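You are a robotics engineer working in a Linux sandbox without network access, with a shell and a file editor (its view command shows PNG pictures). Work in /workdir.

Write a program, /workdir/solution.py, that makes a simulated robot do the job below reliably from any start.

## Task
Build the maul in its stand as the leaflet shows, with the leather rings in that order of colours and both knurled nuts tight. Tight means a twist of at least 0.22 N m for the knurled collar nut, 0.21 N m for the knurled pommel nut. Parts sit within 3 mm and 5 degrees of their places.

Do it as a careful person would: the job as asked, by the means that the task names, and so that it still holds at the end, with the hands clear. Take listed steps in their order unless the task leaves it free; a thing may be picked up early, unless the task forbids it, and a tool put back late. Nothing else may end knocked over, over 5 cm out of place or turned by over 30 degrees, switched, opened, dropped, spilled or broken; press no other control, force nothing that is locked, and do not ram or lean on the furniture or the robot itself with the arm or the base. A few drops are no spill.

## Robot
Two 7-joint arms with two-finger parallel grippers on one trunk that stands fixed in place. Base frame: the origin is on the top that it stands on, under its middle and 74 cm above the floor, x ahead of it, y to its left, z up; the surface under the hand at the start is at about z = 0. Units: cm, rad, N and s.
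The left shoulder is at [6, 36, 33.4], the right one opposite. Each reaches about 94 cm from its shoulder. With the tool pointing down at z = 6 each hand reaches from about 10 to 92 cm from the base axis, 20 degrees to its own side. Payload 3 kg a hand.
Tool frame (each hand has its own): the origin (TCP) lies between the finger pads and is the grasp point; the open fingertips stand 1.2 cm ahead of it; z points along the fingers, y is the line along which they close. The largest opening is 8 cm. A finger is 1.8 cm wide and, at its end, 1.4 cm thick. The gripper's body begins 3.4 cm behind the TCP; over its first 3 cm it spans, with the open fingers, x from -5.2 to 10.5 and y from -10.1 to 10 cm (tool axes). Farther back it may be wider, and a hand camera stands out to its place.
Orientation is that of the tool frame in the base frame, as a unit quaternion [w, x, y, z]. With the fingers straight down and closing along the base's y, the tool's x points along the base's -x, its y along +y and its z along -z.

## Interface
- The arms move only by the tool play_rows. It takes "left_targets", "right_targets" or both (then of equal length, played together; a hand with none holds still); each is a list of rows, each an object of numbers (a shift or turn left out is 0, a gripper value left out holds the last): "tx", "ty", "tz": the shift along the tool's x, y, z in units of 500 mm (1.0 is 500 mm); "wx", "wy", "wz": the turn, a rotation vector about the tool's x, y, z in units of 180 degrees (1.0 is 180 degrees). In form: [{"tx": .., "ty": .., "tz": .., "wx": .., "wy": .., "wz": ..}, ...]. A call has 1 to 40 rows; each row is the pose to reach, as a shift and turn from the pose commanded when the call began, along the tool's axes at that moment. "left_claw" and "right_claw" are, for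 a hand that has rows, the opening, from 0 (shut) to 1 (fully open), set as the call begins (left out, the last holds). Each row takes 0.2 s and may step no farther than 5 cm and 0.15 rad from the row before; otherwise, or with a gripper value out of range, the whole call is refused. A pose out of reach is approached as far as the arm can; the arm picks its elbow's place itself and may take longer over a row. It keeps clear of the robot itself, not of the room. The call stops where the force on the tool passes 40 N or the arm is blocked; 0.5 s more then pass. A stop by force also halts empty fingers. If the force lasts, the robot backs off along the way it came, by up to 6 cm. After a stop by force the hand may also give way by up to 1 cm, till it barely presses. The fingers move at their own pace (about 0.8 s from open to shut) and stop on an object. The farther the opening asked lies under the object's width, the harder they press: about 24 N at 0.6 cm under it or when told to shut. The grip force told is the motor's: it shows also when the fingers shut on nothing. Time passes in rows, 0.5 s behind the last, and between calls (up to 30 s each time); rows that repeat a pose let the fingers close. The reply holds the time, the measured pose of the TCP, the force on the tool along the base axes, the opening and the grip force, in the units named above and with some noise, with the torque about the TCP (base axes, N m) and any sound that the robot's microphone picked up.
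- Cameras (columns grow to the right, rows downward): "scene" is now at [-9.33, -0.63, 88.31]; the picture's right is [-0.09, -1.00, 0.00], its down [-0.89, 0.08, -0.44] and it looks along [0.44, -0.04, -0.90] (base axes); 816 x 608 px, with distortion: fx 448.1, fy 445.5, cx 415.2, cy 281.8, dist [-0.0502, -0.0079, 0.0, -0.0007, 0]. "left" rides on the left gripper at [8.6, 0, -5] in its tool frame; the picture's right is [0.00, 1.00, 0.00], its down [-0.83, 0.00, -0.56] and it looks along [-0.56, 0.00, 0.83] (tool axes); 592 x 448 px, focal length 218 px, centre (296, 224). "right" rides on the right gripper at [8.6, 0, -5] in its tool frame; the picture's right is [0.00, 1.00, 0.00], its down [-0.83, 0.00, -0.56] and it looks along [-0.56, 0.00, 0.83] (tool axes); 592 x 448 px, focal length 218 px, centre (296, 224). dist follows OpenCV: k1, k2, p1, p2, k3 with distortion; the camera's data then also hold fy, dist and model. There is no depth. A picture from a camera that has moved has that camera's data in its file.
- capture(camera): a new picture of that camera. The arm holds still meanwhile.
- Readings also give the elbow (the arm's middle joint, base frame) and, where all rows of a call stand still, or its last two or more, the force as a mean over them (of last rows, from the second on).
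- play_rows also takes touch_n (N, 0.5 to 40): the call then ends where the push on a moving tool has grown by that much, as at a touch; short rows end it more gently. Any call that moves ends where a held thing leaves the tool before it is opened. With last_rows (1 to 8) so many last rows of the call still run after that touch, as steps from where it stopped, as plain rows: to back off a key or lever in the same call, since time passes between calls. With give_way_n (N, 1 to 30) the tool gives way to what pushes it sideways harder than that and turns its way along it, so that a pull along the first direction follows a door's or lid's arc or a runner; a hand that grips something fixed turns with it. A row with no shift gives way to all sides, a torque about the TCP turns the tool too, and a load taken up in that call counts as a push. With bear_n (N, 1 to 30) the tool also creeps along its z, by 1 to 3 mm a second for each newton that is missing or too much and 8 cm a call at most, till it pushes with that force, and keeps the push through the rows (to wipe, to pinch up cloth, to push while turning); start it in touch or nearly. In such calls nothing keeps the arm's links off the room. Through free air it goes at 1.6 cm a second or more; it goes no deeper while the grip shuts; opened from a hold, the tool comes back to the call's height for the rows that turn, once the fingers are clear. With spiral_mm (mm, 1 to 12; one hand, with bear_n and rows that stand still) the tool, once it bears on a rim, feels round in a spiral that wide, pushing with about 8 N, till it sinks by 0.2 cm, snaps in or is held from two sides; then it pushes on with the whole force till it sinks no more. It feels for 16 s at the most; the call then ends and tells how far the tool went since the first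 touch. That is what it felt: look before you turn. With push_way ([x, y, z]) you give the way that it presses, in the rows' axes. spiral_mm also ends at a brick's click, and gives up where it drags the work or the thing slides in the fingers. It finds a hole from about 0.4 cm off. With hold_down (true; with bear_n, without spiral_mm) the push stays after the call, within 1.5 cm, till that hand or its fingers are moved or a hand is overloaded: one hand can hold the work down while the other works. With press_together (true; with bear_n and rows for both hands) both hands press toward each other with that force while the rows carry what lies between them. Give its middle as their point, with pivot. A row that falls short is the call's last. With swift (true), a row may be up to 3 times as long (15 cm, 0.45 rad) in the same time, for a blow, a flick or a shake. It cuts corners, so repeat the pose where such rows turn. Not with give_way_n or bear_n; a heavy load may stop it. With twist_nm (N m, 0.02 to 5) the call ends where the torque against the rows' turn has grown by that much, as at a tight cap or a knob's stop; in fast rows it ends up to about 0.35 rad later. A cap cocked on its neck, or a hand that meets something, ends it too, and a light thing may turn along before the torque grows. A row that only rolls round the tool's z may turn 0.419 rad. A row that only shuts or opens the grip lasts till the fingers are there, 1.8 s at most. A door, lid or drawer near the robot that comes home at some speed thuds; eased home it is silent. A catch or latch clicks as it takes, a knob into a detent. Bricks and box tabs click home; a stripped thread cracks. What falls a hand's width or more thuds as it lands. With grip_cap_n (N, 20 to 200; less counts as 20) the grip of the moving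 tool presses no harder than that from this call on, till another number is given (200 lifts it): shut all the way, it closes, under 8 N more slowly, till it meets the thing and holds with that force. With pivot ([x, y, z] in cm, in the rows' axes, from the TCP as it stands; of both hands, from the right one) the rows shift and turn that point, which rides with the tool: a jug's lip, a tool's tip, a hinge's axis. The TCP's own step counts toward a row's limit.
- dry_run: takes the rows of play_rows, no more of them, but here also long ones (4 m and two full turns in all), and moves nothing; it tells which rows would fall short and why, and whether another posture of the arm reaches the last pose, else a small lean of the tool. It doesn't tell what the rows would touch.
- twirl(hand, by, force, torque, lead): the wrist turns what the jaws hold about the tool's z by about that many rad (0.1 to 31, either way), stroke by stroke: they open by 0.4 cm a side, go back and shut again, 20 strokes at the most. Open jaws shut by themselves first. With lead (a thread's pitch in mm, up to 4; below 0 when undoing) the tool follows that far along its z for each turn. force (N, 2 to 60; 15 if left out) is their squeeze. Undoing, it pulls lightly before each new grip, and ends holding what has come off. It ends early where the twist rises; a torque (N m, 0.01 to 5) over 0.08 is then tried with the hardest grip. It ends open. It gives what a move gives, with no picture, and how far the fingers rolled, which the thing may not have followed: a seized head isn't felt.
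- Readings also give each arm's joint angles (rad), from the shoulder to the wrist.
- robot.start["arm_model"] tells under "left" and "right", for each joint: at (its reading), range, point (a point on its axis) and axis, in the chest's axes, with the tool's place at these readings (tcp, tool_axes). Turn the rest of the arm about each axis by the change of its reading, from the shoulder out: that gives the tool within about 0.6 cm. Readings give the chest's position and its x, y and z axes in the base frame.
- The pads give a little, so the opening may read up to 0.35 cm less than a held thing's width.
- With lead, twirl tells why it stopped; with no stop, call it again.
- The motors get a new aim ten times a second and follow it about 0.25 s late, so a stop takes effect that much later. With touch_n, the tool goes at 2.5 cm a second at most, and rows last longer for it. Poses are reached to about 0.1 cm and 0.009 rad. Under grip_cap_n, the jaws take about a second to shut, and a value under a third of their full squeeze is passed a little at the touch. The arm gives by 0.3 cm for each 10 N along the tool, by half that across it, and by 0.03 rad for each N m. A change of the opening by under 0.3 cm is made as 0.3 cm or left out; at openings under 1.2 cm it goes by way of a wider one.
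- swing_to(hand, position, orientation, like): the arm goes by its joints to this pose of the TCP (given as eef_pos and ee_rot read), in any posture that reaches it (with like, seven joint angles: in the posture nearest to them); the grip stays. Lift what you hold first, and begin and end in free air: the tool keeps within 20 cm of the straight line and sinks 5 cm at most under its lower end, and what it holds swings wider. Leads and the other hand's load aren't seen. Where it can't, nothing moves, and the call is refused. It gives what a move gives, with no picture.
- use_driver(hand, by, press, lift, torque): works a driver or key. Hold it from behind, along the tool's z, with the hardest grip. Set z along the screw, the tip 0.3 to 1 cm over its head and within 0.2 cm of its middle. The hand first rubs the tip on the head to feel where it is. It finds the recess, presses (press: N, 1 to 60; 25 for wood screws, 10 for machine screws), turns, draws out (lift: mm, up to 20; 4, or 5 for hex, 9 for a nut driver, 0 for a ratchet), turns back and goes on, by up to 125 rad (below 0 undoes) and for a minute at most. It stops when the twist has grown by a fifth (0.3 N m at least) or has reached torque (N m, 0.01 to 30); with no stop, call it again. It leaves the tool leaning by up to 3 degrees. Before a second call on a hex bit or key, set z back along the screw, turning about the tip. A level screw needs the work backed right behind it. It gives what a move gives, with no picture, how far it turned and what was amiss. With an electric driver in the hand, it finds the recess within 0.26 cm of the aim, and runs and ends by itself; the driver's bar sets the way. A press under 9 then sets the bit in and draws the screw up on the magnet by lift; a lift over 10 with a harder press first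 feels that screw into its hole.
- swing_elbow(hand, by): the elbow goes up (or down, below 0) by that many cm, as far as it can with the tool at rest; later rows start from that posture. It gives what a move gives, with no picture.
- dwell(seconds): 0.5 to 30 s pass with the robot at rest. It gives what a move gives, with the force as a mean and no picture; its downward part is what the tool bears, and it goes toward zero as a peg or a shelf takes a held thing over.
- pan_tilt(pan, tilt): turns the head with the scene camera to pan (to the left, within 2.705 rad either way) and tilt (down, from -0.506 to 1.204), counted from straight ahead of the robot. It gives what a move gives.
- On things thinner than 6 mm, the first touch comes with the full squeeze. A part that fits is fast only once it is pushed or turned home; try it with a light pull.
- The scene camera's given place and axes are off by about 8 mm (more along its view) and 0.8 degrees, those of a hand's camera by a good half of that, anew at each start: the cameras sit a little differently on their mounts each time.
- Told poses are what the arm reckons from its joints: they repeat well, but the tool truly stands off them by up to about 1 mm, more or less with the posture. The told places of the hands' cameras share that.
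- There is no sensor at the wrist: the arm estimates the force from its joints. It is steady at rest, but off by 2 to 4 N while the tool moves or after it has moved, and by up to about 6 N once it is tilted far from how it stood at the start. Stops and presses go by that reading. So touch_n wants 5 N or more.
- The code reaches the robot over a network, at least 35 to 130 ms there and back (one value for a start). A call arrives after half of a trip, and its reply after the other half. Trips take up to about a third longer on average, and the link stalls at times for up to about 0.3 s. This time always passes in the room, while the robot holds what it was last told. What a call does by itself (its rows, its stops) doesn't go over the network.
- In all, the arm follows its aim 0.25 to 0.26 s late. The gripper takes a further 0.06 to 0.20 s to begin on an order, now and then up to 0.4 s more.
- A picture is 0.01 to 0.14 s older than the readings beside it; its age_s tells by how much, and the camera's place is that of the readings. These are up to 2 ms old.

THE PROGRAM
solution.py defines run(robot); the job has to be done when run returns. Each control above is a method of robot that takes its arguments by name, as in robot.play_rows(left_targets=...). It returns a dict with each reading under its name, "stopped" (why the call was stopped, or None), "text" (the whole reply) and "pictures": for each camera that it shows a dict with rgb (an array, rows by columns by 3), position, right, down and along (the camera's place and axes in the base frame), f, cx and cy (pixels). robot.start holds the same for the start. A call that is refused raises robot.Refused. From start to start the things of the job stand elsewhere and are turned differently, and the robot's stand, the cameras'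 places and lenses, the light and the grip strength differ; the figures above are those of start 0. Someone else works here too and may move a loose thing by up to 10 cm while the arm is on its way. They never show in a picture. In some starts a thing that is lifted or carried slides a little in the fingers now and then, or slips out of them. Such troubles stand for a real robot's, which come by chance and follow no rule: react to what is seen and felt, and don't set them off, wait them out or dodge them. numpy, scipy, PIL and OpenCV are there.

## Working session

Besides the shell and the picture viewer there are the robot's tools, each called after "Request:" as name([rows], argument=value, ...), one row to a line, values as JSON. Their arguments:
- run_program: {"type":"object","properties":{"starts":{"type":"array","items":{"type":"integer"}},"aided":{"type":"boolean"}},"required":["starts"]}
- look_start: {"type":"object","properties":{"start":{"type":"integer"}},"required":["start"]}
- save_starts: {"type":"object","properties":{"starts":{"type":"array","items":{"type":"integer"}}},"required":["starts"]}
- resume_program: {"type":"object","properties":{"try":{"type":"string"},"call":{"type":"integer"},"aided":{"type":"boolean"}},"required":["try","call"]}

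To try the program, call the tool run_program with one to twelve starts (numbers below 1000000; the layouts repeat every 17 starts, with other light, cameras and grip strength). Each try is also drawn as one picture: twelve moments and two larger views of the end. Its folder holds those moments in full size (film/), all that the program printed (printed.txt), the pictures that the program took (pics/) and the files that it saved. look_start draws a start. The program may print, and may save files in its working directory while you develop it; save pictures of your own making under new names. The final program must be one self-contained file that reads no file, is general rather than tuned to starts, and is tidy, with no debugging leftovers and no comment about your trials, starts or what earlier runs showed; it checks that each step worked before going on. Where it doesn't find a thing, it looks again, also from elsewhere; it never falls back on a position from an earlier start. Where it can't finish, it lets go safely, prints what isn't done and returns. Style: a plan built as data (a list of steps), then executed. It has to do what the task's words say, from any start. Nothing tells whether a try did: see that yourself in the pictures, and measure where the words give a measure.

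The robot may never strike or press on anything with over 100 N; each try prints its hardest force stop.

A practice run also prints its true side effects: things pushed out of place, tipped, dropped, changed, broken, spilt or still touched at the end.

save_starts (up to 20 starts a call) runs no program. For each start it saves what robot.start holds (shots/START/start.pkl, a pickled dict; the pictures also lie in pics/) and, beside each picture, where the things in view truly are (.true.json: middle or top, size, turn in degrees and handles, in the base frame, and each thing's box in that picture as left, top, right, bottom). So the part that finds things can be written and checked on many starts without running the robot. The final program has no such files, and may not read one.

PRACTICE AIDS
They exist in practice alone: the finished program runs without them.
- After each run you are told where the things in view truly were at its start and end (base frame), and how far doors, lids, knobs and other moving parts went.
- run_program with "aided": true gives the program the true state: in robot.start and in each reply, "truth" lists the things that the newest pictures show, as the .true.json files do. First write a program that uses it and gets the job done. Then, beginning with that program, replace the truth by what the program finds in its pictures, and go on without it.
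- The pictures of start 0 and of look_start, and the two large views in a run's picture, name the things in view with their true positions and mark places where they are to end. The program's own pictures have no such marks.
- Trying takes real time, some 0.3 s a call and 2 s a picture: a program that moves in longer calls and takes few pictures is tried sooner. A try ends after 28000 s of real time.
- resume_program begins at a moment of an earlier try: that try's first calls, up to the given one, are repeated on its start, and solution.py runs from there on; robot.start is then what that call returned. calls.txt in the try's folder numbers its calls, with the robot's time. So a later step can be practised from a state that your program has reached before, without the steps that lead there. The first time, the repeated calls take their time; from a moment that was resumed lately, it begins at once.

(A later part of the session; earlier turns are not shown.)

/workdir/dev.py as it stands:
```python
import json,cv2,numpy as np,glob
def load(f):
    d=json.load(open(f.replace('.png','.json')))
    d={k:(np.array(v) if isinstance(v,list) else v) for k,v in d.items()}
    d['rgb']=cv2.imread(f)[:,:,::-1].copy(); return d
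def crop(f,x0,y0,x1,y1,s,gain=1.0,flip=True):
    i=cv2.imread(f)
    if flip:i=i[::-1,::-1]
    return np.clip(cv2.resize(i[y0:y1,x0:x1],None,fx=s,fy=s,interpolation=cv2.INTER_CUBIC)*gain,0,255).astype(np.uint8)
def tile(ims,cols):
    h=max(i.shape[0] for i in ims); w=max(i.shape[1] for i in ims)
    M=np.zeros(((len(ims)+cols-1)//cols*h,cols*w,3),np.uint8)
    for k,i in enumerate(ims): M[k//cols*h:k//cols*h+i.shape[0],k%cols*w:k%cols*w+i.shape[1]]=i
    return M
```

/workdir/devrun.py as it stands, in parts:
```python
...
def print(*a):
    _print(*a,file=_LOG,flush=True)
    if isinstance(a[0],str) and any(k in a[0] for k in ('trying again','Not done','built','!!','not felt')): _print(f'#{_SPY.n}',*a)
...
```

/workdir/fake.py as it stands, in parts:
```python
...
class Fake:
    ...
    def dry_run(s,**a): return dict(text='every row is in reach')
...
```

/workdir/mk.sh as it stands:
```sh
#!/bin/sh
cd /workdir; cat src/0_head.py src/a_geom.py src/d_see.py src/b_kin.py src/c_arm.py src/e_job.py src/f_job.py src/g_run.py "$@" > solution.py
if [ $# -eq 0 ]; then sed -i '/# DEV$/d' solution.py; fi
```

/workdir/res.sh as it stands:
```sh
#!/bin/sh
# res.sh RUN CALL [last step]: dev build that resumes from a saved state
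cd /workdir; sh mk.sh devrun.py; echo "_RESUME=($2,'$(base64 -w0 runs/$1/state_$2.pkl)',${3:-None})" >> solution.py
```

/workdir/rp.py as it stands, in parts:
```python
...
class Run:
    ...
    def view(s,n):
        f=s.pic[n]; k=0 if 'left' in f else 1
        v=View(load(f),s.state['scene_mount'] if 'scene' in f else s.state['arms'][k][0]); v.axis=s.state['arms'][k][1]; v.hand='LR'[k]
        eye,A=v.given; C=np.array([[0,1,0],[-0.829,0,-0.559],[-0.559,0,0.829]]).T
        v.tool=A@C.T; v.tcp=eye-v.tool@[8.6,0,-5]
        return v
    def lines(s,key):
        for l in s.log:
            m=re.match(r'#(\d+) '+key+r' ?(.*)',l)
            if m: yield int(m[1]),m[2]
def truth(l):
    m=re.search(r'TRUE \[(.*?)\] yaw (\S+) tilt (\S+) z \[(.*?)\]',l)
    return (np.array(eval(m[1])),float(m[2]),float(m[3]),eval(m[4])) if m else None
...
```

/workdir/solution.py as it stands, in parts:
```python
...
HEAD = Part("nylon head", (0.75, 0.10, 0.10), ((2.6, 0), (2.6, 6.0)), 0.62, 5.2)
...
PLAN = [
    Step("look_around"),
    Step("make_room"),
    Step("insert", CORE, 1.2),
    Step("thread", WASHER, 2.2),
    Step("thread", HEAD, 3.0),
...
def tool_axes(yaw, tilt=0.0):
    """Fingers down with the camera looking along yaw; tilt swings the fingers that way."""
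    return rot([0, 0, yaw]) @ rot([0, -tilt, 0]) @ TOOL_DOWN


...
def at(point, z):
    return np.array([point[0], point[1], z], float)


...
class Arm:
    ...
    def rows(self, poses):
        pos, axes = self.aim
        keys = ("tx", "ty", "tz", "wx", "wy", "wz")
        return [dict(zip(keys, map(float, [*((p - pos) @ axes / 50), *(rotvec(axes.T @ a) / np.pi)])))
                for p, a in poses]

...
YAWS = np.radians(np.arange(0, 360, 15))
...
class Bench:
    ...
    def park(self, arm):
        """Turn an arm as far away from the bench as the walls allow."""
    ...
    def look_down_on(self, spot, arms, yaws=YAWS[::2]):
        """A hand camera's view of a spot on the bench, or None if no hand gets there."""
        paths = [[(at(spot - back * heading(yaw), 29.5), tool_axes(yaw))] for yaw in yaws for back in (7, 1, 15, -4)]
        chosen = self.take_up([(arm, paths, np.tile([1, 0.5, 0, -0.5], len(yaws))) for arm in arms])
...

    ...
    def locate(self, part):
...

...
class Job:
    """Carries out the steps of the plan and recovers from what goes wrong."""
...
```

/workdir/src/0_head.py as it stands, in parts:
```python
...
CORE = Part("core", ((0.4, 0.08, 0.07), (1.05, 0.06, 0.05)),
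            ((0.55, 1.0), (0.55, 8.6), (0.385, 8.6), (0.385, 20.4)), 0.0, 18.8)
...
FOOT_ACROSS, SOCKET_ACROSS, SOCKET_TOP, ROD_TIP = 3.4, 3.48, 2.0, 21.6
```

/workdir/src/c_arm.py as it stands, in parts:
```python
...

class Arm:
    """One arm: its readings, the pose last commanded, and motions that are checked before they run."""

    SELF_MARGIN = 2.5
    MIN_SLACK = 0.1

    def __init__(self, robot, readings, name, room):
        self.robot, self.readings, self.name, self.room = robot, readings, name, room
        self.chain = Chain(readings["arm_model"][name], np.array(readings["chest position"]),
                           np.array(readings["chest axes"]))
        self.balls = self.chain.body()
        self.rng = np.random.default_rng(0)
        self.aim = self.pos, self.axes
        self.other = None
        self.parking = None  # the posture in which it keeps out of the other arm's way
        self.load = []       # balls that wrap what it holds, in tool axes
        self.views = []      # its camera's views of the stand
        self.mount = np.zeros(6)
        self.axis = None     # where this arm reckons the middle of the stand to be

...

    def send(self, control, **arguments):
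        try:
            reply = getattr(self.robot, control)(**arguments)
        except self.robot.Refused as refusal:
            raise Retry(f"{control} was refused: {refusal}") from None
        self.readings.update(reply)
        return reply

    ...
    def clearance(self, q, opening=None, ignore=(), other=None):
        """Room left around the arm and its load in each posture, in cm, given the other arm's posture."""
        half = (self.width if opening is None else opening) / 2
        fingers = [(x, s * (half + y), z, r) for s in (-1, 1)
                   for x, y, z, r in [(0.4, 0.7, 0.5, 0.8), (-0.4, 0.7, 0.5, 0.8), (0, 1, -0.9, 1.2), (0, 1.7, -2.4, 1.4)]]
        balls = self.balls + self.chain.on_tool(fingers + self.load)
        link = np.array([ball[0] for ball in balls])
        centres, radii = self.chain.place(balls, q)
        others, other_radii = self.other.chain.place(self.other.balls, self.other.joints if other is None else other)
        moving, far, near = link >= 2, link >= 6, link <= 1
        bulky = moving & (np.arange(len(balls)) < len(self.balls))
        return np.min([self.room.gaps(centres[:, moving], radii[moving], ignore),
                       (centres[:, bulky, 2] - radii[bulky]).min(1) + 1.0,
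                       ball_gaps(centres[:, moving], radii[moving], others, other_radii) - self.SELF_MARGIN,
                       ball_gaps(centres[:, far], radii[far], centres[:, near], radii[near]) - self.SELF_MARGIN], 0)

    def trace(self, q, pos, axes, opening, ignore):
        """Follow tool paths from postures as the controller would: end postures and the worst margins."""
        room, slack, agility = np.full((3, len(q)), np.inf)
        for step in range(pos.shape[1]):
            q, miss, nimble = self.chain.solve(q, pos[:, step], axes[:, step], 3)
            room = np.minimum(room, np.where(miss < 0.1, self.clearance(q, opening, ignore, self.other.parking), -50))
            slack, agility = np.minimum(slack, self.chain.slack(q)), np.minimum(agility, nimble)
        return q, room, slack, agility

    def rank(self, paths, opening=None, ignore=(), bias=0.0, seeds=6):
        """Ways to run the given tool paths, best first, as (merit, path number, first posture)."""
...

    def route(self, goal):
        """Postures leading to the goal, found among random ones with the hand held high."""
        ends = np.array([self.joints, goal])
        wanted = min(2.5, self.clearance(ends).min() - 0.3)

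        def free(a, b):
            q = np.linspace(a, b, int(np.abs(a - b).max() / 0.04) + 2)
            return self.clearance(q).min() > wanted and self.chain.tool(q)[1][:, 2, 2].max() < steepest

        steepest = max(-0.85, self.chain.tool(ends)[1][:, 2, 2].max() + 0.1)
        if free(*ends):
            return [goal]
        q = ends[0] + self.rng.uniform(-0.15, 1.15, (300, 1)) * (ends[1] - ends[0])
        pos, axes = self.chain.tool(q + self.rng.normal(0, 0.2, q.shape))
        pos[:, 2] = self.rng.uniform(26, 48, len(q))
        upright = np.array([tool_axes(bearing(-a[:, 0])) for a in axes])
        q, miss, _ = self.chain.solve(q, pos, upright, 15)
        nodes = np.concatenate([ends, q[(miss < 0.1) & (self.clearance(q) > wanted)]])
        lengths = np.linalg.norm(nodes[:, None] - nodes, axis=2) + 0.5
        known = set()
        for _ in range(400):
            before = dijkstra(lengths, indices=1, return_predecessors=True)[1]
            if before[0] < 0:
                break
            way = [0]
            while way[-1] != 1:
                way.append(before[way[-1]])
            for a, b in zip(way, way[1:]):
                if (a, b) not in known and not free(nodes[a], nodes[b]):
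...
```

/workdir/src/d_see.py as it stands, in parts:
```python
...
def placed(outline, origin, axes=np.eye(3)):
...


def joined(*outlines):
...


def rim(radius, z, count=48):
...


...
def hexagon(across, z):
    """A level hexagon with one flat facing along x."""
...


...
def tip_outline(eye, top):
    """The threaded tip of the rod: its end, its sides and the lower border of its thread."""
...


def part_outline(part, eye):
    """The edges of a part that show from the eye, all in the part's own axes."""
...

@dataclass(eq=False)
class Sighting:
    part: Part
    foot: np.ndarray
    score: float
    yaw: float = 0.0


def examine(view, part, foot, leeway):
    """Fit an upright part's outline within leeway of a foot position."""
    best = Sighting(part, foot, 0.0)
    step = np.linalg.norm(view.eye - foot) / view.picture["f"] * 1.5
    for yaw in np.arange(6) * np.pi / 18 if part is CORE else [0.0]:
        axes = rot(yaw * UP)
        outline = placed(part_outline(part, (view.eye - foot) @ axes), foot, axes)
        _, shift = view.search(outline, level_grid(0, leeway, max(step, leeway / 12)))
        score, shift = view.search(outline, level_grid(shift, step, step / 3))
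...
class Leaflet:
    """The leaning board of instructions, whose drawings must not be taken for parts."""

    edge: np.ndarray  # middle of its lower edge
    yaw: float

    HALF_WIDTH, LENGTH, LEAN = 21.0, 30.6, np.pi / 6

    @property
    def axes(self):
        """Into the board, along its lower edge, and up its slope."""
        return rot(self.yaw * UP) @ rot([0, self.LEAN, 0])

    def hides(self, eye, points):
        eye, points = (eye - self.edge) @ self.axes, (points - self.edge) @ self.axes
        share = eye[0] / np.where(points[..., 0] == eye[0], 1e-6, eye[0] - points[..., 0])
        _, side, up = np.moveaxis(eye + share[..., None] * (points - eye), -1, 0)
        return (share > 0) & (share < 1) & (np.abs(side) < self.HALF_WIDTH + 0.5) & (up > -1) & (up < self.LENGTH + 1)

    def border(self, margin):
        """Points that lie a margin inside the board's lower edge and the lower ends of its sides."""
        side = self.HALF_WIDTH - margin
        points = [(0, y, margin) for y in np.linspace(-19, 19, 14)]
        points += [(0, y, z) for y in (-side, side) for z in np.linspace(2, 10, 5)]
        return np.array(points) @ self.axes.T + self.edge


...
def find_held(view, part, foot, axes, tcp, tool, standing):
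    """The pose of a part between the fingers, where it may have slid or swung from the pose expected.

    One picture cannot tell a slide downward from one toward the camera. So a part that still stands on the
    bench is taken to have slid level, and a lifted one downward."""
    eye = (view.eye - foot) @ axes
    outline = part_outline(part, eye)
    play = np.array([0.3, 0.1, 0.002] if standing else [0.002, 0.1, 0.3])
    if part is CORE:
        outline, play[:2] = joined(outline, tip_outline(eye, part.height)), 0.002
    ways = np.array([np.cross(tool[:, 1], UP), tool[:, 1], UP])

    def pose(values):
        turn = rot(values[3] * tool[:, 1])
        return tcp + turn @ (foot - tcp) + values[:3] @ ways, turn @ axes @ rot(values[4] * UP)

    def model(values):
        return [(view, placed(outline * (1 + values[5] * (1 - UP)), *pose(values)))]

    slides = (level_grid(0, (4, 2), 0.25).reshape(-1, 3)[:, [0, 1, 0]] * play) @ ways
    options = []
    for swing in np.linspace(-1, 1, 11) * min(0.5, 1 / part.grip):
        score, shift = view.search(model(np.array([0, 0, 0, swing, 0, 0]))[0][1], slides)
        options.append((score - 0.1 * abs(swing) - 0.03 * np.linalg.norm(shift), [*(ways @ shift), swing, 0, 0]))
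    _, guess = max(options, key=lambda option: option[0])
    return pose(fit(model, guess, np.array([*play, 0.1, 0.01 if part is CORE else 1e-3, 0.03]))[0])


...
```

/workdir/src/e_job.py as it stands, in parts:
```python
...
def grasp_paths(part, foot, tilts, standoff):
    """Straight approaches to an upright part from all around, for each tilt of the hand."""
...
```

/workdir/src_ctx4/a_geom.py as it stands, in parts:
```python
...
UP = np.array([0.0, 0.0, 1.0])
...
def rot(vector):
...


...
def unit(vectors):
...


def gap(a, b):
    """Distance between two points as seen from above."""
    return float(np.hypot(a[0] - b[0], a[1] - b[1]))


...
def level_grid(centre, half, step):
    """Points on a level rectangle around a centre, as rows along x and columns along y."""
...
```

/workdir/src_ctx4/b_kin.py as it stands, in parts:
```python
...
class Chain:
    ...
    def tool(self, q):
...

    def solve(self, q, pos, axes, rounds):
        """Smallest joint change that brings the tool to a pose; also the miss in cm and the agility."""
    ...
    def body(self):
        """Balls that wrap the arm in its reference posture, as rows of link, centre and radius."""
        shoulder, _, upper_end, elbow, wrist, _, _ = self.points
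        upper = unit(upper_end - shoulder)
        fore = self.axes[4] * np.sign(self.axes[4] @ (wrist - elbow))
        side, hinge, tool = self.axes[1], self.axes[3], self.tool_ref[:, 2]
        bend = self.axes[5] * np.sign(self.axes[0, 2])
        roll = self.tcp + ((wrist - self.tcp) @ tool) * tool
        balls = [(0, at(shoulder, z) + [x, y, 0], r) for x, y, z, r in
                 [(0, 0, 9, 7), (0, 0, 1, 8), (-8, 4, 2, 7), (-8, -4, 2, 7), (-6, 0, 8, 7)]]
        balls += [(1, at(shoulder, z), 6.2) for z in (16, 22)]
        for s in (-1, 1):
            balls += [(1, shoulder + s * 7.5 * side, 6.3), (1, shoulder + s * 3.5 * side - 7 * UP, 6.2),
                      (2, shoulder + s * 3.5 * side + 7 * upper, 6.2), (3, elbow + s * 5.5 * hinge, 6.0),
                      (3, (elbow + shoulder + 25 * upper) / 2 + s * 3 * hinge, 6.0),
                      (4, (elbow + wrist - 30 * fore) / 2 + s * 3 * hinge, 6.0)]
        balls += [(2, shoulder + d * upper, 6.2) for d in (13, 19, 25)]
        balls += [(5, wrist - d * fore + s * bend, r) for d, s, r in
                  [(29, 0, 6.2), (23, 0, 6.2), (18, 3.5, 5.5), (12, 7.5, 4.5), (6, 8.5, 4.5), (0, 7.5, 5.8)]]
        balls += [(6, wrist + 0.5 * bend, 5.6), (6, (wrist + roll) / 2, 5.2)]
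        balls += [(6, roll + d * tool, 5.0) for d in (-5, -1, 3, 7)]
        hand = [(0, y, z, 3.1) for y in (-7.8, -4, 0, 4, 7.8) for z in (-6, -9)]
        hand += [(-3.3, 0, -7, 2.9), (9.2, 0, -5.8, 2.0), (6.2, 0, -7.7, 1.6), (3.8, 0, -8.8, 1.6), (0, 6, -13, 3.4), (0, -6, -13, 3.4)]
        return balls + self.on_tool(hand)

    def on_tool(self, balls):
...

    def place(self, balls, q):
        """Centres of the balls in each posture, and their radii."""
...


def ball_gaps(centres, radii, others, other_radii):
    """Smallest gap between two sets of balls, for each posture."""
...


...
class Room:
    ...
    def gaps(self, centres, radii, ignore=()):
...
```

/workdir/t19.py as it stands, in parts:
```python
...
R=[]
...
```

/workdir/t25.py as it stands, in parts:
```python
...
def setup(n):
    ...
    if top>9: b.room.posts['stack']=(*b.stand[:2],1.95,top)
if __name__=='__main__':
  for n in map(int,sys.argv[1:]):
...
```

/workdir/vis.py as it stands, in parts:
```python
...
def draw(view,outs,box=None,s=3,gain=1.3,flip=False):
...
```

View /workdir/runs/043_start61/film.png

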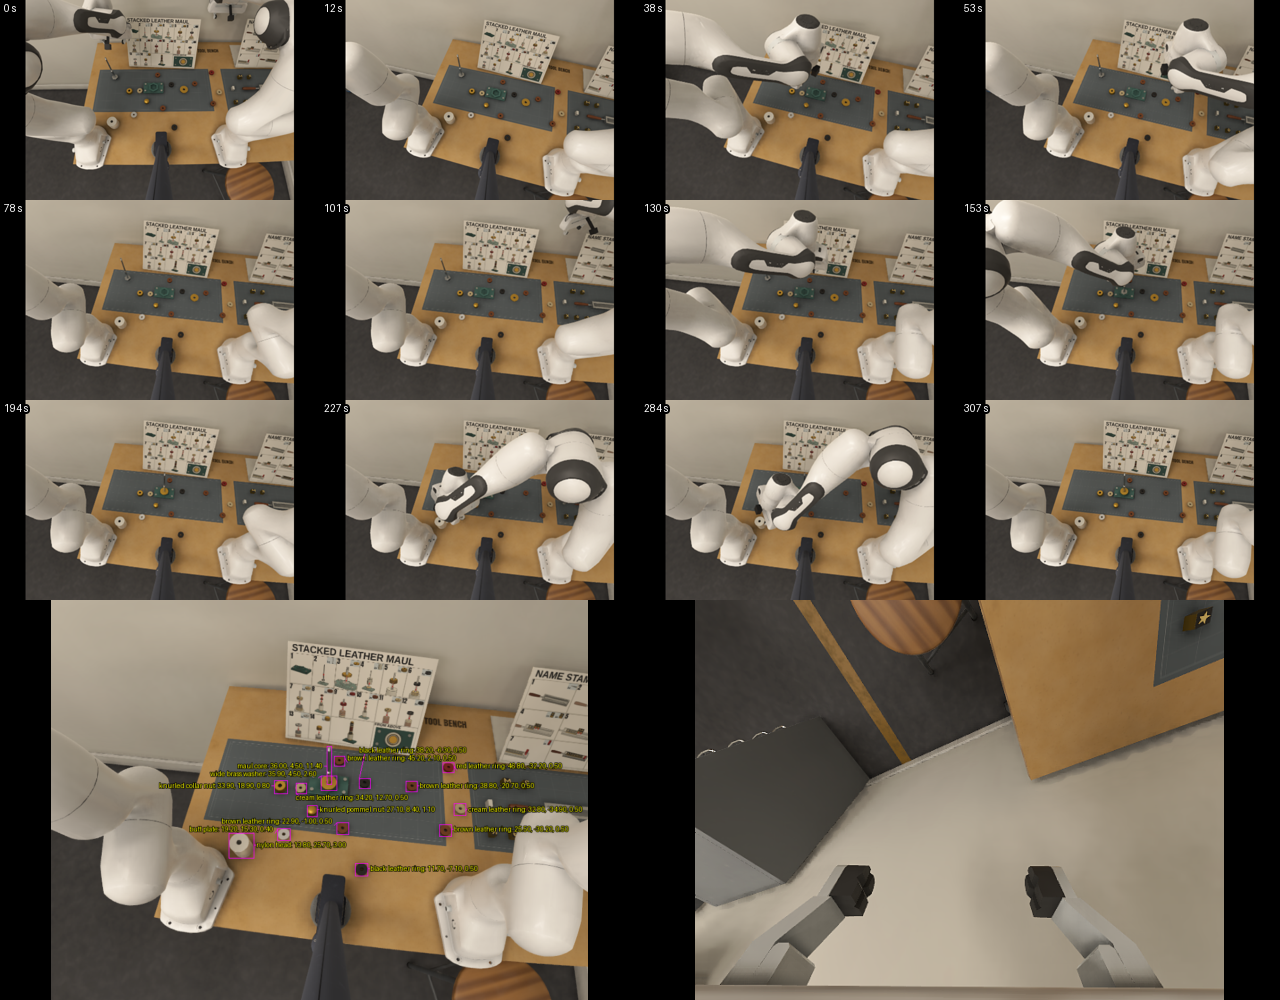

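```bash
cd /workdir; cat > probe1.py <<'E'

def _probe(job, step):
    b=job.bench; arm=b.arms[1]; b.park(b.arms[0])
    thing=b.locate(HEAD)
    b.look_down_on(np.array([28,15,0.]),[arm])
    out=[]
    for tilt in (0,0.26,0.47,0.7,-0.26,-0.52,-0.78,-1.0,-1.2):
        line=''
        for yaw in YAWS:
            pose=(at(thing.foot,HEAD.grip),tool_axes(yaw,tilt))
            t=_SPY.r.dry_run(right_targets=arm.rows([pose]))['text']
            out.append((tilt,yaw,t))
            line+='Y' if 'every row is in reach' in t else '.' if 'no clear posture' in t or 'no posture' in t else 'p'
        _print(tilt,line)
    pickle.dump((out,thing.foot,b.arms[0].joints,arm.joints),open('probe.pkl','wb'))
    PLAN[:]=[]
Job.thread=_probe
E
sh res.sh 043_start61 112 5; cat probe1.py >> solution.py; python3 -c "import ast;ast.parse(open('solution.py').read())"
```

```text
(no output)
```

Request:
resume_program(try="043_start61", call=112)

```text
start 61: the program ran to its end; ended at 230 s after 227 calls; force stops 0; side effects: none; picture: runs/044_start61/film.png
truly, at the start (base frame, cm): maul core middle [43.9, 28.8, 10.2], turned 56.0 degrees; wide brass washer middle [34.9, -13.8, 0.4], turned -29.0 degrees; nylon head middle [13.8, 25.7, 3.0], turned -164.0 degrees; black leather ring middle [11.7, -7.1, 0.5], turned 30.0 degrees; cream leather ring middle [34.2, 12.7, 0.5], turned -151.0 degrees; brown leather ring middle [22.9, -1.0, 0.5], turned -46.0 degrees; brown leather ring middle [45.2, 2.1, 0.5], turned -146.0 degrees; red leather ring middle [46.8, -32.2, 0.5], turned 86.0 degrees; brown leather ring middle [38.8, -20.7, 0.5], turned -13.0 degrees; brown leather ring middle [25.5, -30.2, 0.5], turned -27.0 degrees; cream leather ring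 middle [32.8, -34.9, 0.5], turned -156.0 degrees; black leather ring middle [38.2, -6.3, 0.5], turned 139.0 degrees; butt plate middle [19.2, 15.3, 0.4], turned -31.0 degrees; knurled collar nut middle [33.9, 18.9, 0.8], turned -15.0 degrees; knurled pommel nut middle [27.1, 8.4, 1.1], turned -103.0 degrees; maul leaflet middle [60.6, -1.0, 13.3], turned -93.0 degrees
truly, at the end (base frame, cm): maul core middle [36.0, 4.5, 11.4], turned 30.0 degrees; wide brass washer middle [35.9, 4.5, 2.6], turned 6.0 degrees; nylon head middle [13.8, 25.7, 3.0], turned -164.0 degrees; black leather ring middle [11.7, -7.1, 0.5], turned 30.0 degrees; cream leather ring middle [34.2, 12.7, 0.5], turned -151.0 degrees; brown leather ring middle [22.9, -1.0, 0.5], turned -46.0 degrees; brown leather ring middle [45.2, 2.1, 0.5], turned -146.0 degrees; red leather ring middle [46.8, -32.2, 0.5], turned 86.0 degrees; brown leather ring middle [38.8, -20.7, 0.5], turned -13.0 degrees; brown leather ring middle [25.5, -30.2, 0.5], turned -27.0 degrees; cream leather ring middle [32.8, -34.9, 0.5], turned -156.0 degrees; black leather ring middle [38.2, -6.3, 0.5], turned 139.0 degrees; butt plate middle [19.2, 15.3, 0.4], turned -31.0 degrees; knurled collar nut middle [33.9, 18.9, 0.8], turned -15.0 degrees; knurled pommel nut middle [27.1, 8.4, 1.1], turned -103.0 degrees
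0 ........................
0.26 ........................
0.47 ........................
0.7 .......YYYY.............
-0.26 ........................
-0.52 ........................
-0.78 ...................YYYY.
-1.0 ...................YYYY.
-1.2 ...................pYYY.
#122 The maul is built.
cpu 0 calls 123
```

```bash
cd /workdir; cat > t34.py <<'E'
exec(open('/workdir/t25.py').read().split("if __name__")[0])
out,foot,ql,qr=pickle.load(open('runs/044_start61/probe.pkl','rb'))
b=setup(10); L,R=b.arms
print(ql, L.parking)
oc,orad=L.chain.place(L.balls,ql)
link=np.array([x[0] for x in R.balls]); hand=[x for x in R.balls if x[0]==7]
loc=np.array([(x[1]-R.chain.tcp)@R.chain.tool_ref for x in hand]); rad=np.array([x[2] for x in hand])
import re
for tilt in (0.26,0.47,0.7,-0.52,-0.78,-1.0):
    s=''
    for t,yaw,txt in out:
        if t==tilt and (5<=yaw/np.radians(15)<=12 if tilt>0 else 17<=yaw/np.radians(15)+0.1):
            c=at(foot,5.2)+loc@tool_axes(yaw,tilt).T
            g=np.linalg.norm(c[:,None]-oc,axis=2)-rad[:,None]-orad
            i,j=np.unravel_index(g.argmin(),g.shape)
            s+=f" {round(np.degrees(yaw))}:{'Y' if 'every row' in txt else 'n'}{g.min():.1f}({i},{j})"
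    print(tilt,s)
print([t for a,y,t in out if a==-0.78][18][:400])
print([t for a,y,t in out if a==0.47][9][:400])
th=[t for t in b.loose if t.part is HEAD][0]
tilts=[0.47,-0.52,-0.78]
P=grasp_paths(HEAD,th.foot,tilts,8)
for m,n,q in R.rank(P,HEAD.opening,[th],-3*np.repeat(np.abs(tilts),24))[:20]: print(round(m,2),tilts[n//24],n%24*15,q)
E
python3 t34.py
```

```text
[-1.87  0.05 -0.13  1.77  0.01  1.32 -0.  ] [-1.98  0.05 -0.02  1.77  0.    1.31 -0.  ]
0.26  75:n-0.2(8,0) 90:n1.8(8,0) 105:n2.3(10,0) 120:n2.2(10,0) 135:n2.2(10,0) 150:n2.3(10,0) 165:n1.8(0,0) 180:n-0.2(0,0)
0.47  75:n0.8(8,0) 90:n2.9(8,0) 105:n3.8(10,0) 120:n3.8(10,0) 135:n3.8(10,0) 150:n3.8(10,0) 165:n2.9(0,0) 180:n0.9(0,0)
0.7  75:n1.8(8,0) 90:n4.0(8,0) 105:Y5.3(10,0) 120:Y5.4(10,0) 135:Y5.4(10,0) 150:Y5.3(10,0) 165:n4.0(0,0) 180:n1.9(0,0)
-0.52  255:n1.0(0,0) 270:n1.2(11,5) 285:n0.3(11,5) 300:n-0.3(11,5) 315:n-0.3(11,5) 330:n0.3(11,5) 345:n1.2(11,5)
-0.78  255:n2.2(0,0) 270:n2.8(11,5) 285:Y2.4(11,5) 300:Y2.2(11,5) 315:Y2.2(11,5) 330:Y2.4(11,5) 345:n2.8(11,5)
-1.0  255:n3.0(0,0) 270:n4.6(11,5) 285:Y4.6(11,5) 300:Y4.6(11,5) 315:Y4.6(11,5) 330:Y4.6(11,5) 345:n4.6(11,5)
right hand would fall short: row 1 (row 1: the arm would meet the robot's body; short by 3.7 cm and 0.279 rad; no clear posture reaches the last pose from here; it does with the tool turned by [0.0, 0.367, 0.367] rad about the base axes)
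right hand would fall short: row 1 (row 1: the arm would meet the robot's body; short by 0.5 cm and 0.0 rad; no clear posture reaches the last pose from here; it does with the tool turned by [0.017, 0.244, 0.087] rad about the base axes)
2.34 0.47 120 [ 0.65  0.51  0.72  2.29  0.13  0.13 -0.98]
2.22 0.47 135 [ 1.33  0.42  0.04  2.14  0.89  0.48 -1.77]
2.2 0.47 135 [ 1.12  0.43  0.26  2.15  0.76  0.43 -1.69]
2.2 0.47 135 [ 1.03  0.44  0.35  2.16  0.7   0.4  -1.65]
2.14 0.47 120 [ 1.07  0.41  0.37  2.23  0.79  0.22 -1.46]
2.13 0.47 120 [ 1.    0.42  0.43  2.24  0.72  0.2  -1.41]
1.92 0.47 135 [ 1.39  0.42 -0.02  2.13  0.93  0.5  -1.79]
1.68 0.47 120 [ 1.32  0.39  0.12  2.21  0.97  0.29 -1.58]
1.52 0.47 120 [ 1.34  0.39  0.09  2.2   0.99  0.3  -1.59]
1.44 0.47 150 [ 1.06  0.47  0.27  2.06  0.62  0.59 -1.83]
1.44 0.47 150 [ 1.03  0.48  0.31  2.06  0.59  0.59 -1.82]
1.44 0.47 150 [ 0.91  0.5   0.43  2.07  0.5   0.56 -1.76]
1.41 0.47 105 [ 0.86  0.45  0.55  2.34  0.14 -0.01 -0.66]
1.29 0.47 150 [ 1.52  0.47 -0.21  2.03  0.9   0.72 -1.99]
1.29 0.47 150 [ 0.34  0.8   0.99  2.08 -0.36  0.53 -1.18]
1.28 0.47 105 [ 0.92  0.44  0.52  2.33  0.34 -0.   -0.82]
1.19 0.47 135 [ 1.55  0.43 -0.19  2.12  1.01  0.55 -1.84]
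1.08 0.47 105 [ 1.05  0.42  0.43  2.3   0.65  0.03 -1.07]
1.05 0.47 105 [ 1.09  0.41  0.4   2.29  0.72  0.04 -1.12]
1.02 0.47 105 [ 1.19  0.4   0.3   2.27  0.87  0.07 -1.24]
```

```bash
cd /workdir; for s in 51 61 62 65 67 54; do echo == $s; grep "find_held core" runs/043_start$s/log.txt | cut -c1-200 | sed 's/find_held core //'; done; cat t30.py
```

```text
== 51
#90 foot [30.27 16.86  0.01] intool [-0.01 -0.01 18.8 ] lean [-0.  0.] yaw 10.2 TRUE [30.3, 16.9, 10.2] yaw 70.0 tilt 0 z [0.0, 20.4]
#94 foot [35.94  4.63 10.59] intool [-0.11 -0.01 19.19] lean [ 0.3 -0. ] yaw 89.8 TRUE [36.0, 4.5, 21.2] yaw 150.0 tilt 0 z [11.0, 31.4]
#96 foot [35.93  4.47  2.76] intool [-0.16 -0.02 19.29] lean [ 0.5 -0. ] yaw 90.3 TRUE [36.0, 4.4, 13.5] yaw 150.0 tilt 0 z [3.2, 23.7]
== 61
#78 foot [43.85 28.8  -0.01] intool [ 0.01  0.01 18.82] lean [-0.1 -0.1] yaw 55.3 TRUE [43.9, 28.8, 10.2] yaw 56.0 tilt 0 z [0.0, 20.4]
#82 foot [35.85  4.4  10.53] intool [-0.05  0.02 19.22] lean [ 0.1 -0.1] yaw 29.8 TRUE [36.0, 4.5, 21.2] yaw 30.0 tilt 0 z [10.9, 31.4]
#84 foot [36.26  4.6   3.39] intool [ 0.03  0.02 18.76] lean [-0.2 -0.1] yaw 29.9 TRUE [36.1, 4.6, 13.6] yaw 30.0 tilt 0 z [3.3, 23.8]
== 62
#129 foot [30.62 21.36  0.01] intool [ 0.01  0.   18.81] lean [-0.  -0.1] yaw 23.3 TRUE [30.7, 21.3, 10.2] yaw -36.0 tilt 0 z [0.0, 20.5]
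#133 foot [35.82  9.8  10.36] intool [-0.33  0.01 19.43] lean [ 1.  -0.1] yaw 149.7 TRUE [36.0, 9.6, 21.2] yaw 90.0 tilt 0 z [11.0, 31.4]
#135 foot [36.    9.61  2.86] intool [-0.35  0.02 19.46] lean [ 1.1 -0.1] yaw 150.1 TRUE [36.0, 9.5, 13.7] yaw 91.0 tilt 1 z [3.5, 24.0]
== 65
#84 foot [23.75 37.3   0.01] intool [-13.14  -0.01  13.43] lean [40.1  0. ] yaw 31.2 TRUE [23.8, 37.3, 10.2] yaw 92.0 tilt 0 z [0.0, 20.4]
#86 foot [29.4  37.2   5.76] intool [-13.15  -0.02  13.33] lean [40.3  0. ] yaw 31.3 TRUE [29.4, 37.3, 15.9] yaw 92.0 tilt 0 z [5.7, 26.1]
#110 foot [37.93 21.52  0.01] intool [-0.    0.01 18.78] lean [-0.1 -0.1] yaw 2.4 TRUE [38.0, 21.5, 10.2] yaw 62.0 tilt 0 z [0.0, 20.4]
#114 foot [30.79  9.62 10.59] intool [-0.23  0.01 19.2 ] lean [ 0.6 -0.1] yaw 29.9 TRUE [31.0, 9.5, 21.2] yaw 89.0 tilt 0 z [11.0, 31.4]
#116 foot [30.99  9.55  2.95] intool [-0.16  0.01 19.19] lean [ 0.4 -0.1] yaw 29.7 TRUE [31.0, 9.5, 13.6] yaw 89.0 tilt 1 z [3.3, 23.8]
== 67
#116 foot [24.97 52.8   0.01] intool [-9.35 -0.01 16.36] lean [28.4  0.1] yaw 13.5 TRUE [25.0, 52.8, 10.2] yaw -45.0 tilt 0 z [0.0, 20.5]
#118 foot [27.71 55.61  7.04] intool [-9.28 -0.01 16.29] lean [28.3  0.1] yaw 13.4 TRUE [27.8, 55.7, 17.1] yaw -45.0 tilt 0 z [6.9, 27.4]
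#136 foot [30.77 60.31  0.01] intool [ 0.12 -0.01 18.84] lean [-0.3 -0.1] yaw 14.0 TRUE [30.9, 60.4, 10.2] yaw -45.0 tilt 0 z [0.0, 20.5]
#140 foot [35.74 44.34 10.97] intool [-0.19 -0.   18.83] lean [ 0.7 -0.1] yaw -149.9 TRUE [35.9, 44.4, 21.2] yaw 150.0 tilt 0 z [11.0, 31.4]
#142 foot [35.96 44.35  3.03] intool [-0.12  0.01 18.69] lean [ 0.5 -0.1] yaw -149.7 TRUE [35.9, 44.3, 13.1] yaw 150.0 tilt 1 z [2.9, 23.4]
== 54
#86 foot [48.12 28.2   0.01] intool [ 0.03  0.   18.8 ] lean [-0.1 -0. ] yaw -5.9 TRUE [48.1, 28.1, 10.2] yaw -66.0 tilt 0 z [0.0, 20.4]
#90 foot [36.13  4.48 11.12] intool [ 0.08 -0.   18.69] lean [-0.3 -0. ] yaw -29.8 TRUE [36.0, 4.5, 21.2] yaw -90.0 tilt 0 z [11.0, 31.5]
#92 foot [35.91  4.63  2.87] intool [ 0.01 -0.01 18.7 ] lean [-0. -0.] yaw -30.6 TRUE [35.9, 4.6, 13.0] yaw -90.0 tilt 0 z [2.7, 23.2]
from rp import *
import sys
S=sys.argv[2:] if 0 else (51,53,54,55,56,60,61,62,63,65,66,67)
def nums(s): return np.array([float(x) for x in re.findall(r'-?\d+\.?\d*',s)])
D={}
for s in S:
    r=Run(f'043_start{s}')
    for n,l in r.lines('find_held'):
        p=kindof(l); T=truth(l)
        if T is None: continue
        a=nums(l.split('TRUE')[0]); f,it,lean=a[:3],a[3:6],a[6:8]
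        if abs(lean[0])>12: continue
        D.setdefault(p.name[:5],[]).append([it[0],it[1],it[2]-p.grip,lean[0],T[2],f[2]-T[3][0],s,n])
    A=np.array([nums(l)[:2] for n,l in r.lines('find_axis')])
    if len(A): print(s,'axis n',len(A),'max',np.abs(A).max(0),'rms',A.std(0))
for k,a in D.items():
    a=np.array(a); print(k,len(a),'min',a.min(0)[:6],'max',a.max(0)[:6]); 
    for x in a:
        if abs(x[5])>0.2 or abs(x[3])>x[4]+3: print('    ',x)
```

```bash
cd /workdir; cat vis.py | head -40; cat > t35.py <<'E'
from rp import *
def nums(s): return np.array([float(x) for x in re.findall(r'-?\d+\.?\d*',s)])
ims=[]
for s,ns in ((51,(90,94)),(62,(129,133)),(65,(110,114))):
    r=Run(f'043_start{s}'); L=dict(r.lines('find_held'))
    for n in ns:
        v=r.view(n); a=nums(L[n].split('TRUE')[0]); foot=v.tcp+v.tool@[0,0,18.8]; A=rot(np.radians(a[8])*UP)
        eye=(v.eye-foot)@A
        o=[placed(joined(part_outline(CORE,eye),tip_outline(eye,20.4)),foot,A)]
        ims.append(draw(v,o if n==ns[0] else [],(296-45,130,296+45,420),3,1.3,True))
cv2.imwrite('v/a.png',np.hstack(ims))
E
python3 t35.py
```

```text
for f in ('0_head','a_geom','d_see'): exec(open(f'/workdir/src/{f}.py').read())
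from dev import *
np.set_printoptions(precision=2,suppress=True,linewidth=200)
PARTS=[CORE,WASHER,HEAD,COLLAR,BLACK,CREAM,BROWN,RED,BUTT,POMMEL]
ALL=[s.part for s in PLAN if s.adds_part]
def kind(name):
    for p in PARTS:
        if p.name in name and 'leaflet' not in name: return p
def draw(view,outs,box=None,s=3,gain=1.3,flip=False):
    i=np.clip(cv2.resize(view.rgb[:,:,::-1],None,fx=s,fy=s,interpolation=cv2.INTER_CUBIC)*gain,0,255).astype(np.uint8).copy()
    for o in outs:
        for u in view.project(o[0]):
            if abs(u).max()<5000: cv2.circle(i,tuple(((u+.5)*s-.5).round().astype(int)),1,(0,0,255),-1)
    if box is not None: x0,y0,x1,y1=[max(int(b),0) for b in box]; i=i[y0*s:y1*s,x0*s:x1*s]
    return i[::-1,::-1] if flip else i
def so(view,g):
    A=rot(g.yaw*UP); return placed(part_outline(g.part,(view.eye-g.foot)@A),g.foot,A)
```

View /workdir/v/a.png

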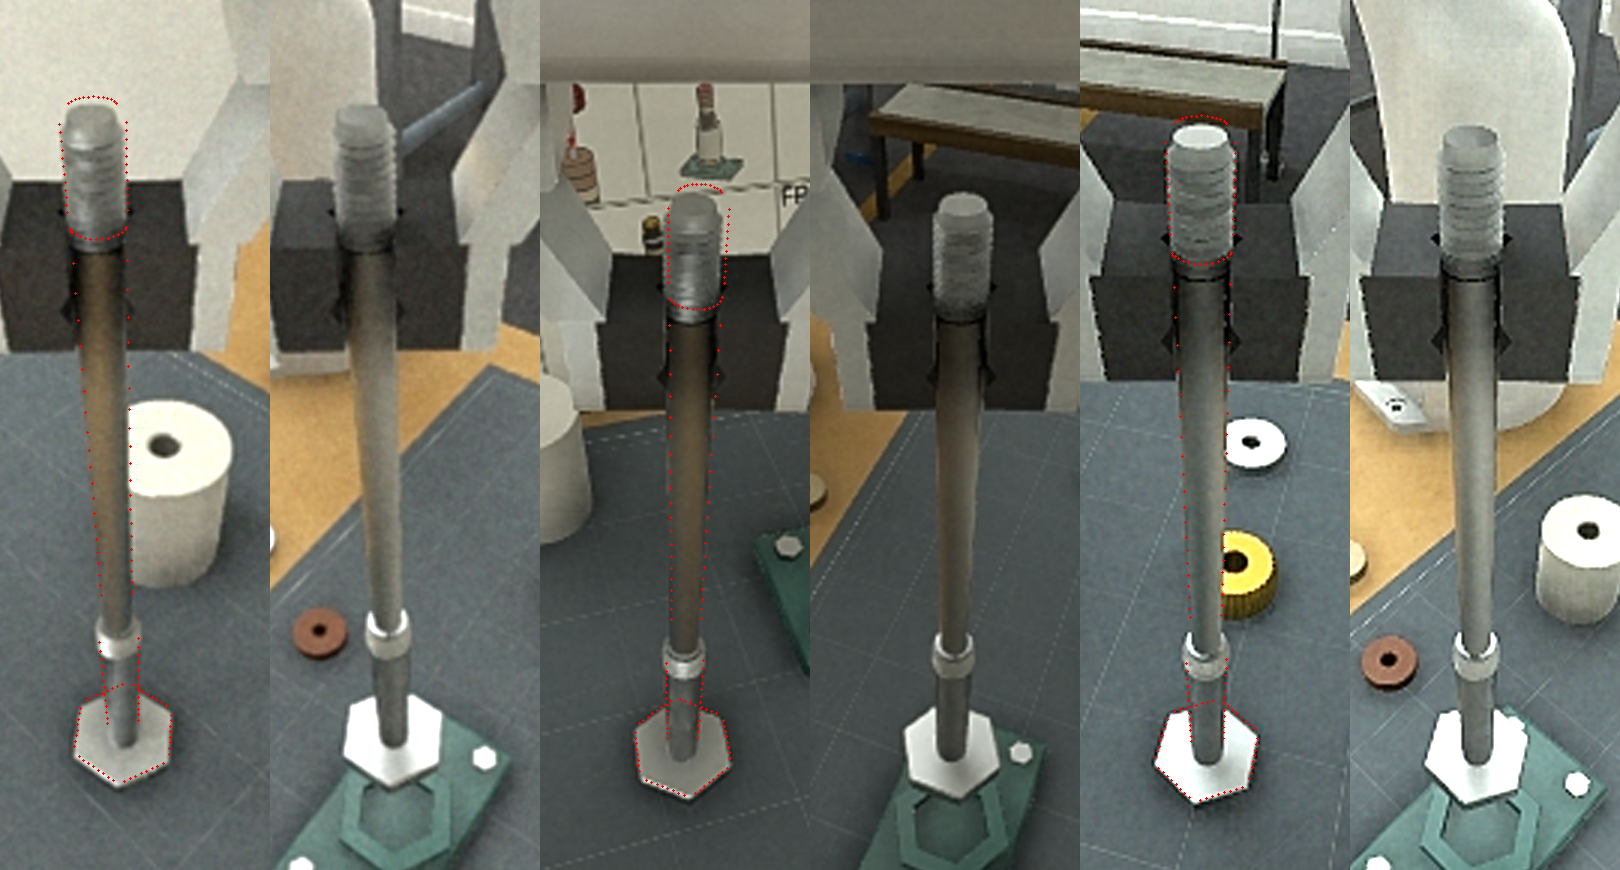

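```bash
cd /workdir; cp -r src src_ctx5
python3 - <<'E'
import re
def sub(f,a,b,n=1):
    s=open(f).read(); assert s.count(a)>=1,(f,a); assert n==0 or s.count(a)==n,(f,a,s.count(a)); open(f,'w').write(s.replace(a,b))
g='src/a_geom.py'
sub(g,'''def gap(a, b):''','''def righting(direction):
    """The smallest turn that makes a direction point straight up."""
    return rot(unit(np.cross(direction, UP)) * np.arccos(np.clip(direction[..., 2:], -1, 1)))


def gap(a, b):''')

k='src/b_kin.py'
sub(k,'[(0, 0, 9, 7), (0, 0, 1, 8),','[(0, 0, 9, 8.9), (0, 0, 1, 8),')
sub(k,'''        hand += [(-3.3, 0, -7, 2.9), (9.2, 0, -5.8, 2.0), (6.2, 0, -7.7, 1.6), (3.8, 0, -8.8, 1.6), (0, 6, -13, 3.4), (0, -6, -13, 3.4)]
        return balls + self.on_tool(hand)
''','''        return balls + self.on_tool(hand + [(-3.3, 0, -7, 2.9), (0, 6, -13, 3.4), (0, -6, -13, 3.4)])
''')

c='src/c_arm.py'
sub(c,'''class Arm:
''','''@dataclass
class Load:
    """A part between the fingers, with its foot and its axes in the tool's axes."""

    part: Part
    foot: np.ndarray
    axes: np.ndarray

    @property
    def balls(self):
        heights = np.arange(min(self.part.height / 2, 1.5), self.part.height, 1.5)
        return [(*(self.foot + z * self.axes[:, 2]), max(self.part.radius, 2.0 * (z < 2))) for z in heights]


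class Arm:
''')
sub(c,'''    MIN_SLACK = 0.1
''','''    MIN_SLACK = 0.1
    CAMERA = [(9.2, 0, -5.8, 2.0), (6.2, 0, -7.7, 1.6), (3.8, 0, -8.8, 1.6)]
''')
sub(c,'''        self.load = []       # balls that wrap what it holds, in tool axes
''','''        self.load = None
''')
sub(c,'''    def send(self, control''','''    @property
    def load_pose(self):
        """The foot and the axes of the held part, in the base frame."""
        return self.pos + self.axes @ self.load.foot, self.axes @ self.load.axes

    def hold(self, part, foot, axes):
        self.load = Load(part, (foot - self.pos) @ self.axes, self.axes.T @ axes)

    def send(self, control''')
s=open(c).read()
a=s.index('        fingers = [(x, s * (half'); b=s.index('    def trace(')
s=s[:a]+'''        finger = [(0.4, 0.7, 0.5, 0.8), (-0.4, 0.7, 0.5, 0.8), (0, 1, -0.9, 1.2), (0, 1.7, -2.4, 1.4)]
        low = [(x, s * (half + y), z, r) for s in (-1, 1) for x, y, z, r in finger] + (self.load.balls if self.load else [])
        balls = self.balls + self.chain.on_tool(self.CAMERA + low)
        link, number = np.array([ball[0] for ball in balls]), np.arange(len(balls))
        centres, radii = self.chain.place(balls, q)
        padded = radii + self.SELF_MARGIN * (number < len(self.balls))
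        others, other_radii = self.other.chain.place(self.other.balls, self.other.joints if other is None else other)
        moving, far, near = link >= 2, link >= 6, link <= 1
        high = moving & (number < len(balls) - len(low))
        return np.min([self.room.gaps(centres[:, moving], radii[moving], ignore),
                       (centres[:, high, 2] - radii[high]).min(1) + 1.0,
                       ball_gaps(centres[:, moving], padded[moving], others, other_radii),
                       ball_gaps(centres[:, far], padded[far], centres[:, near], radii[near])], 0)

'''+s[b:]
a=s.index('    def route('); b=s.index('        nodes = np.concatenate([ends')
s=s[:a]+'''    def route(self, goal):
        """Postures leading to the goal, found among random ones that keep the hand high and its load upright."""
        ends = np.array([self.joints, goal])
        plumb = self.load.axes[:, 2] if self.load else -UP

        def lean(q):
            return np.arccos(np.clip(self.chain.tool(q)[1][:, 2] @ plumb, -1, 1)).max()

        def free(a, b):
            q = np.linspace(a, b, int(np.abs(a - b).max() / 0.04) + 2)
            return lean(q) < steepest and self.clearance(q).min() > wanted

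        wanted = min(2.5, self.clearance(ends).min() - 0.3)
        steepest = max(0.17 if self.load and self.load.part is CORE else 0.55, lean(ends) + 0.1)
        if free(*ends):
            return [goal]
        q = ends[0] + self.rng.uniform(-0.15, 1.15, (300, 1)) * (ends[1] - ends[0])
        pos, axes = self.chain.tool(q + self.rng.normal(0, 0.2, q.shape))
        pos[:, 2] = self.rng.uniform(26, 48, len(q))
        q, miss, _ = self.chain.solve(q, pos, righting(axes @ plumb) @ axes, 15)
'''+s[b:]
open(c,'w').write(s)

d='src/d_see.py'
sub(d,'''    eye = (view.eye - foot) @ axes
    outline = part_outline(part, eye)
    play = np.array([0.3, 0.1, 0.002] if standing else [0.002, 0.1, 0.3])
    if part is CORE:
        outline, play[:2] = joined(outline, tip_outline(eye, part.height)), 0.002
''','''    outline = part_outline(part, (view.eye - foot) @ axes)
    play = np.array([0.3, 0.1, 0.002] if standing else [0.002, 0.1, 0.3])
    if part is CORE:
        outline, play[:2] = joined(hexagon(FOOT_ACROSS, 1.0), rim(0.31, part.height, 32)), 0.002
''')
sub(d,'''    slides = (level_grid(0, (4, 2), 0.25).reshape(-1, 3)[:, [0, 1, 0]] * play) @ ways
    options = []
    for swing in np.linspace(-1, 1, 11) * min(0.5, 1 / part.grip):''','''    slides = (level_grid(0, (4, 0 if part is CORE else 2), 0.2).reshape(-1, 3)[:, [0, 1, 0]] * play) @ ways
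    options = []
    for swing in np.linspace(-0.45, 0.45, 2 * round(4 * part.grip) + 1):''')
E
cat > t36.py <<'E'
from rp import *
def nums(s): return np.array([float(x) for x in re.findall(r'-?\d+\.?\d*',s)])
for s in (51,53,54,55,56,60,61,62,63,65,66,67):
    r=Run(f'043_start{s}'); prev=None; o=f'{s}'
    for n,l in r.lines('find_held core'):
        v=r.view(n); a=nums(l.split('TRUE')[0]); T=truth(l); st=abs(a[2])<0.05
        if st: foot=a[:3]; A=rot(np.radians(a[8])*UP)
        else: foot=v.tcp+v.tool@prev[0]; A=v.tool@prev[1]
        f,B=find_held(v,CORE,foot,A,v.tcp,v.tool,st); prev=(f-v.tcp)@v.tool,v.tool.T@B
        c=f+10.2*B[:,2]
        o+=f" | {'S' if st else ''}{n} {np.array2string(c-T[0],precision=2)} t{np.degrees(np.arccos(min(B[2,2],1))):.1f}/{T[2]:.0f}"
    print(o)
E
python3 t36.py
```

```text
51 | S90 [-0.03 -0.04  0.02] t0.0/0 | 94 [ 0.02  0.02 -0.17] t1.4/0 | 96 [-0.    0.   -0.16] t2.0/0
53 | S81 [ 0.03 -0.05 -0.  ] t0.0/0 | 83 [0.04 0.06 0.18] t1.4/0
54 | S86 [0.02 0.1  0.  ] t0.1/0 | 90 [0.04 0.08 0.11] t1.4/0 | 92 [0.04 0.05 0.04] t1.9/0
55 | S103 [-0.05  0.05 -0.02] t0.0/0 | 107 [0.01 0.03 0.12] t1.4/0 | 109 [-0.04  0.02  0.1 ] t1.9/0
56 | S105 [0.03 0.03 0.  ] t0.1/0 | 109 [0.05 0.   0.09] t1.4/0 | 111 [0.09 0.08 0.12] t1.9/0
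60 | S84 [-0.02 -0.05  0.02] t0.0/0 | 88 [-0.06  0.08  0.  ] t1.4/0 | 90 [ 0.01 -0.02  0.04] t1.9/0
61 | S78 [-0.05 -0.   -0.  ] t0.0/0 | 82 [0.01 0.   0.01] t1.4/0 | 84 [0.06 0.01 0.01] t2.0/0
62 | S129 [-0.08  0.06  0.02] t0.1/0 | 133 [-0.07 -0.08  0.05] t1.4/0 | 135 [-0.08 -0.07  0.12] t2.2/1
63 | S102 [-0.11 -0.    0.02] t0.1/0 | 106 [-0.05  0.01  0.07] t1.4/0 | 108 [-0.06 -0.06  0.03] t1.9/0
65 | S84 [ 0.01 -0.    0.02] t0.3/0 | 86 [ 0.01 -0.05  0.14] t1.4/0 | S110 [-0.07  0.02  0.02] t0.1/0 | 114 [-0.06  0.01  0.04] t1.4/0 | 116 [0.   0.   0.01] t2.1/1
66 | S79 [0.03 0.   0.  ] t0.1/0 | 83 [-0.06  0.14  0.67] t1.7/0 | 85 [-0.07  0.25  1.24] t2.3/0
67 | S116 [-0.02  0.01  0.02] t0.0/0 | 118 [-0.09 -0.04  0.14] t1.4/0 | S136 [-0.13 -0.09  0.01] t0.0/0 | 140 [-0.02 -0.06  0.06] t1.4/0 | 142 [0.02 0.01 0.36] t2.1/1
```

```bash
cd /workdir; sed -i 's/C=np.array(\[\[0,1,0\],\[-0.829,0,-0.559\],\[-0.559,0,0.829\]\]).T/C=unit(np.array([[0,1,0],[-0.829,0,-0.559],[-0.559,0,0.829]])).T/' rp.py; cat > t35.py <<'E'
from rp import *
def nums(s): return np.array([float(x) for x in re.findall(r'-?\d+\.?\d*',s)])
ims=[]
for s,ns in ((66,(79,83,85)),(67,(136,142)),(53,(81,83))):
    r=Run(f'043_start{s}'); L=dict(r.lines('find_held'))
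    for n in ns:
        v=r.view(n); a=nums(L[n].split('TRUE')[0]); A=rot(np.radians(a[8])*UP); foot=v.tcp+v.tool@[0,0,18.8] if s!=53 else v.tcp-18.8*UP
        o=[placed(joined(hexagon(3.4,1),rim(.31,20.4,16)),foot,A)]
        ims.append(draw(v,o,(296-35,130,296+35,400),3,1.3,True))
cv2.imwrite('v/a.png',np.hstack(ims))
E
python3 t35.py
```

```text
(no output)
```

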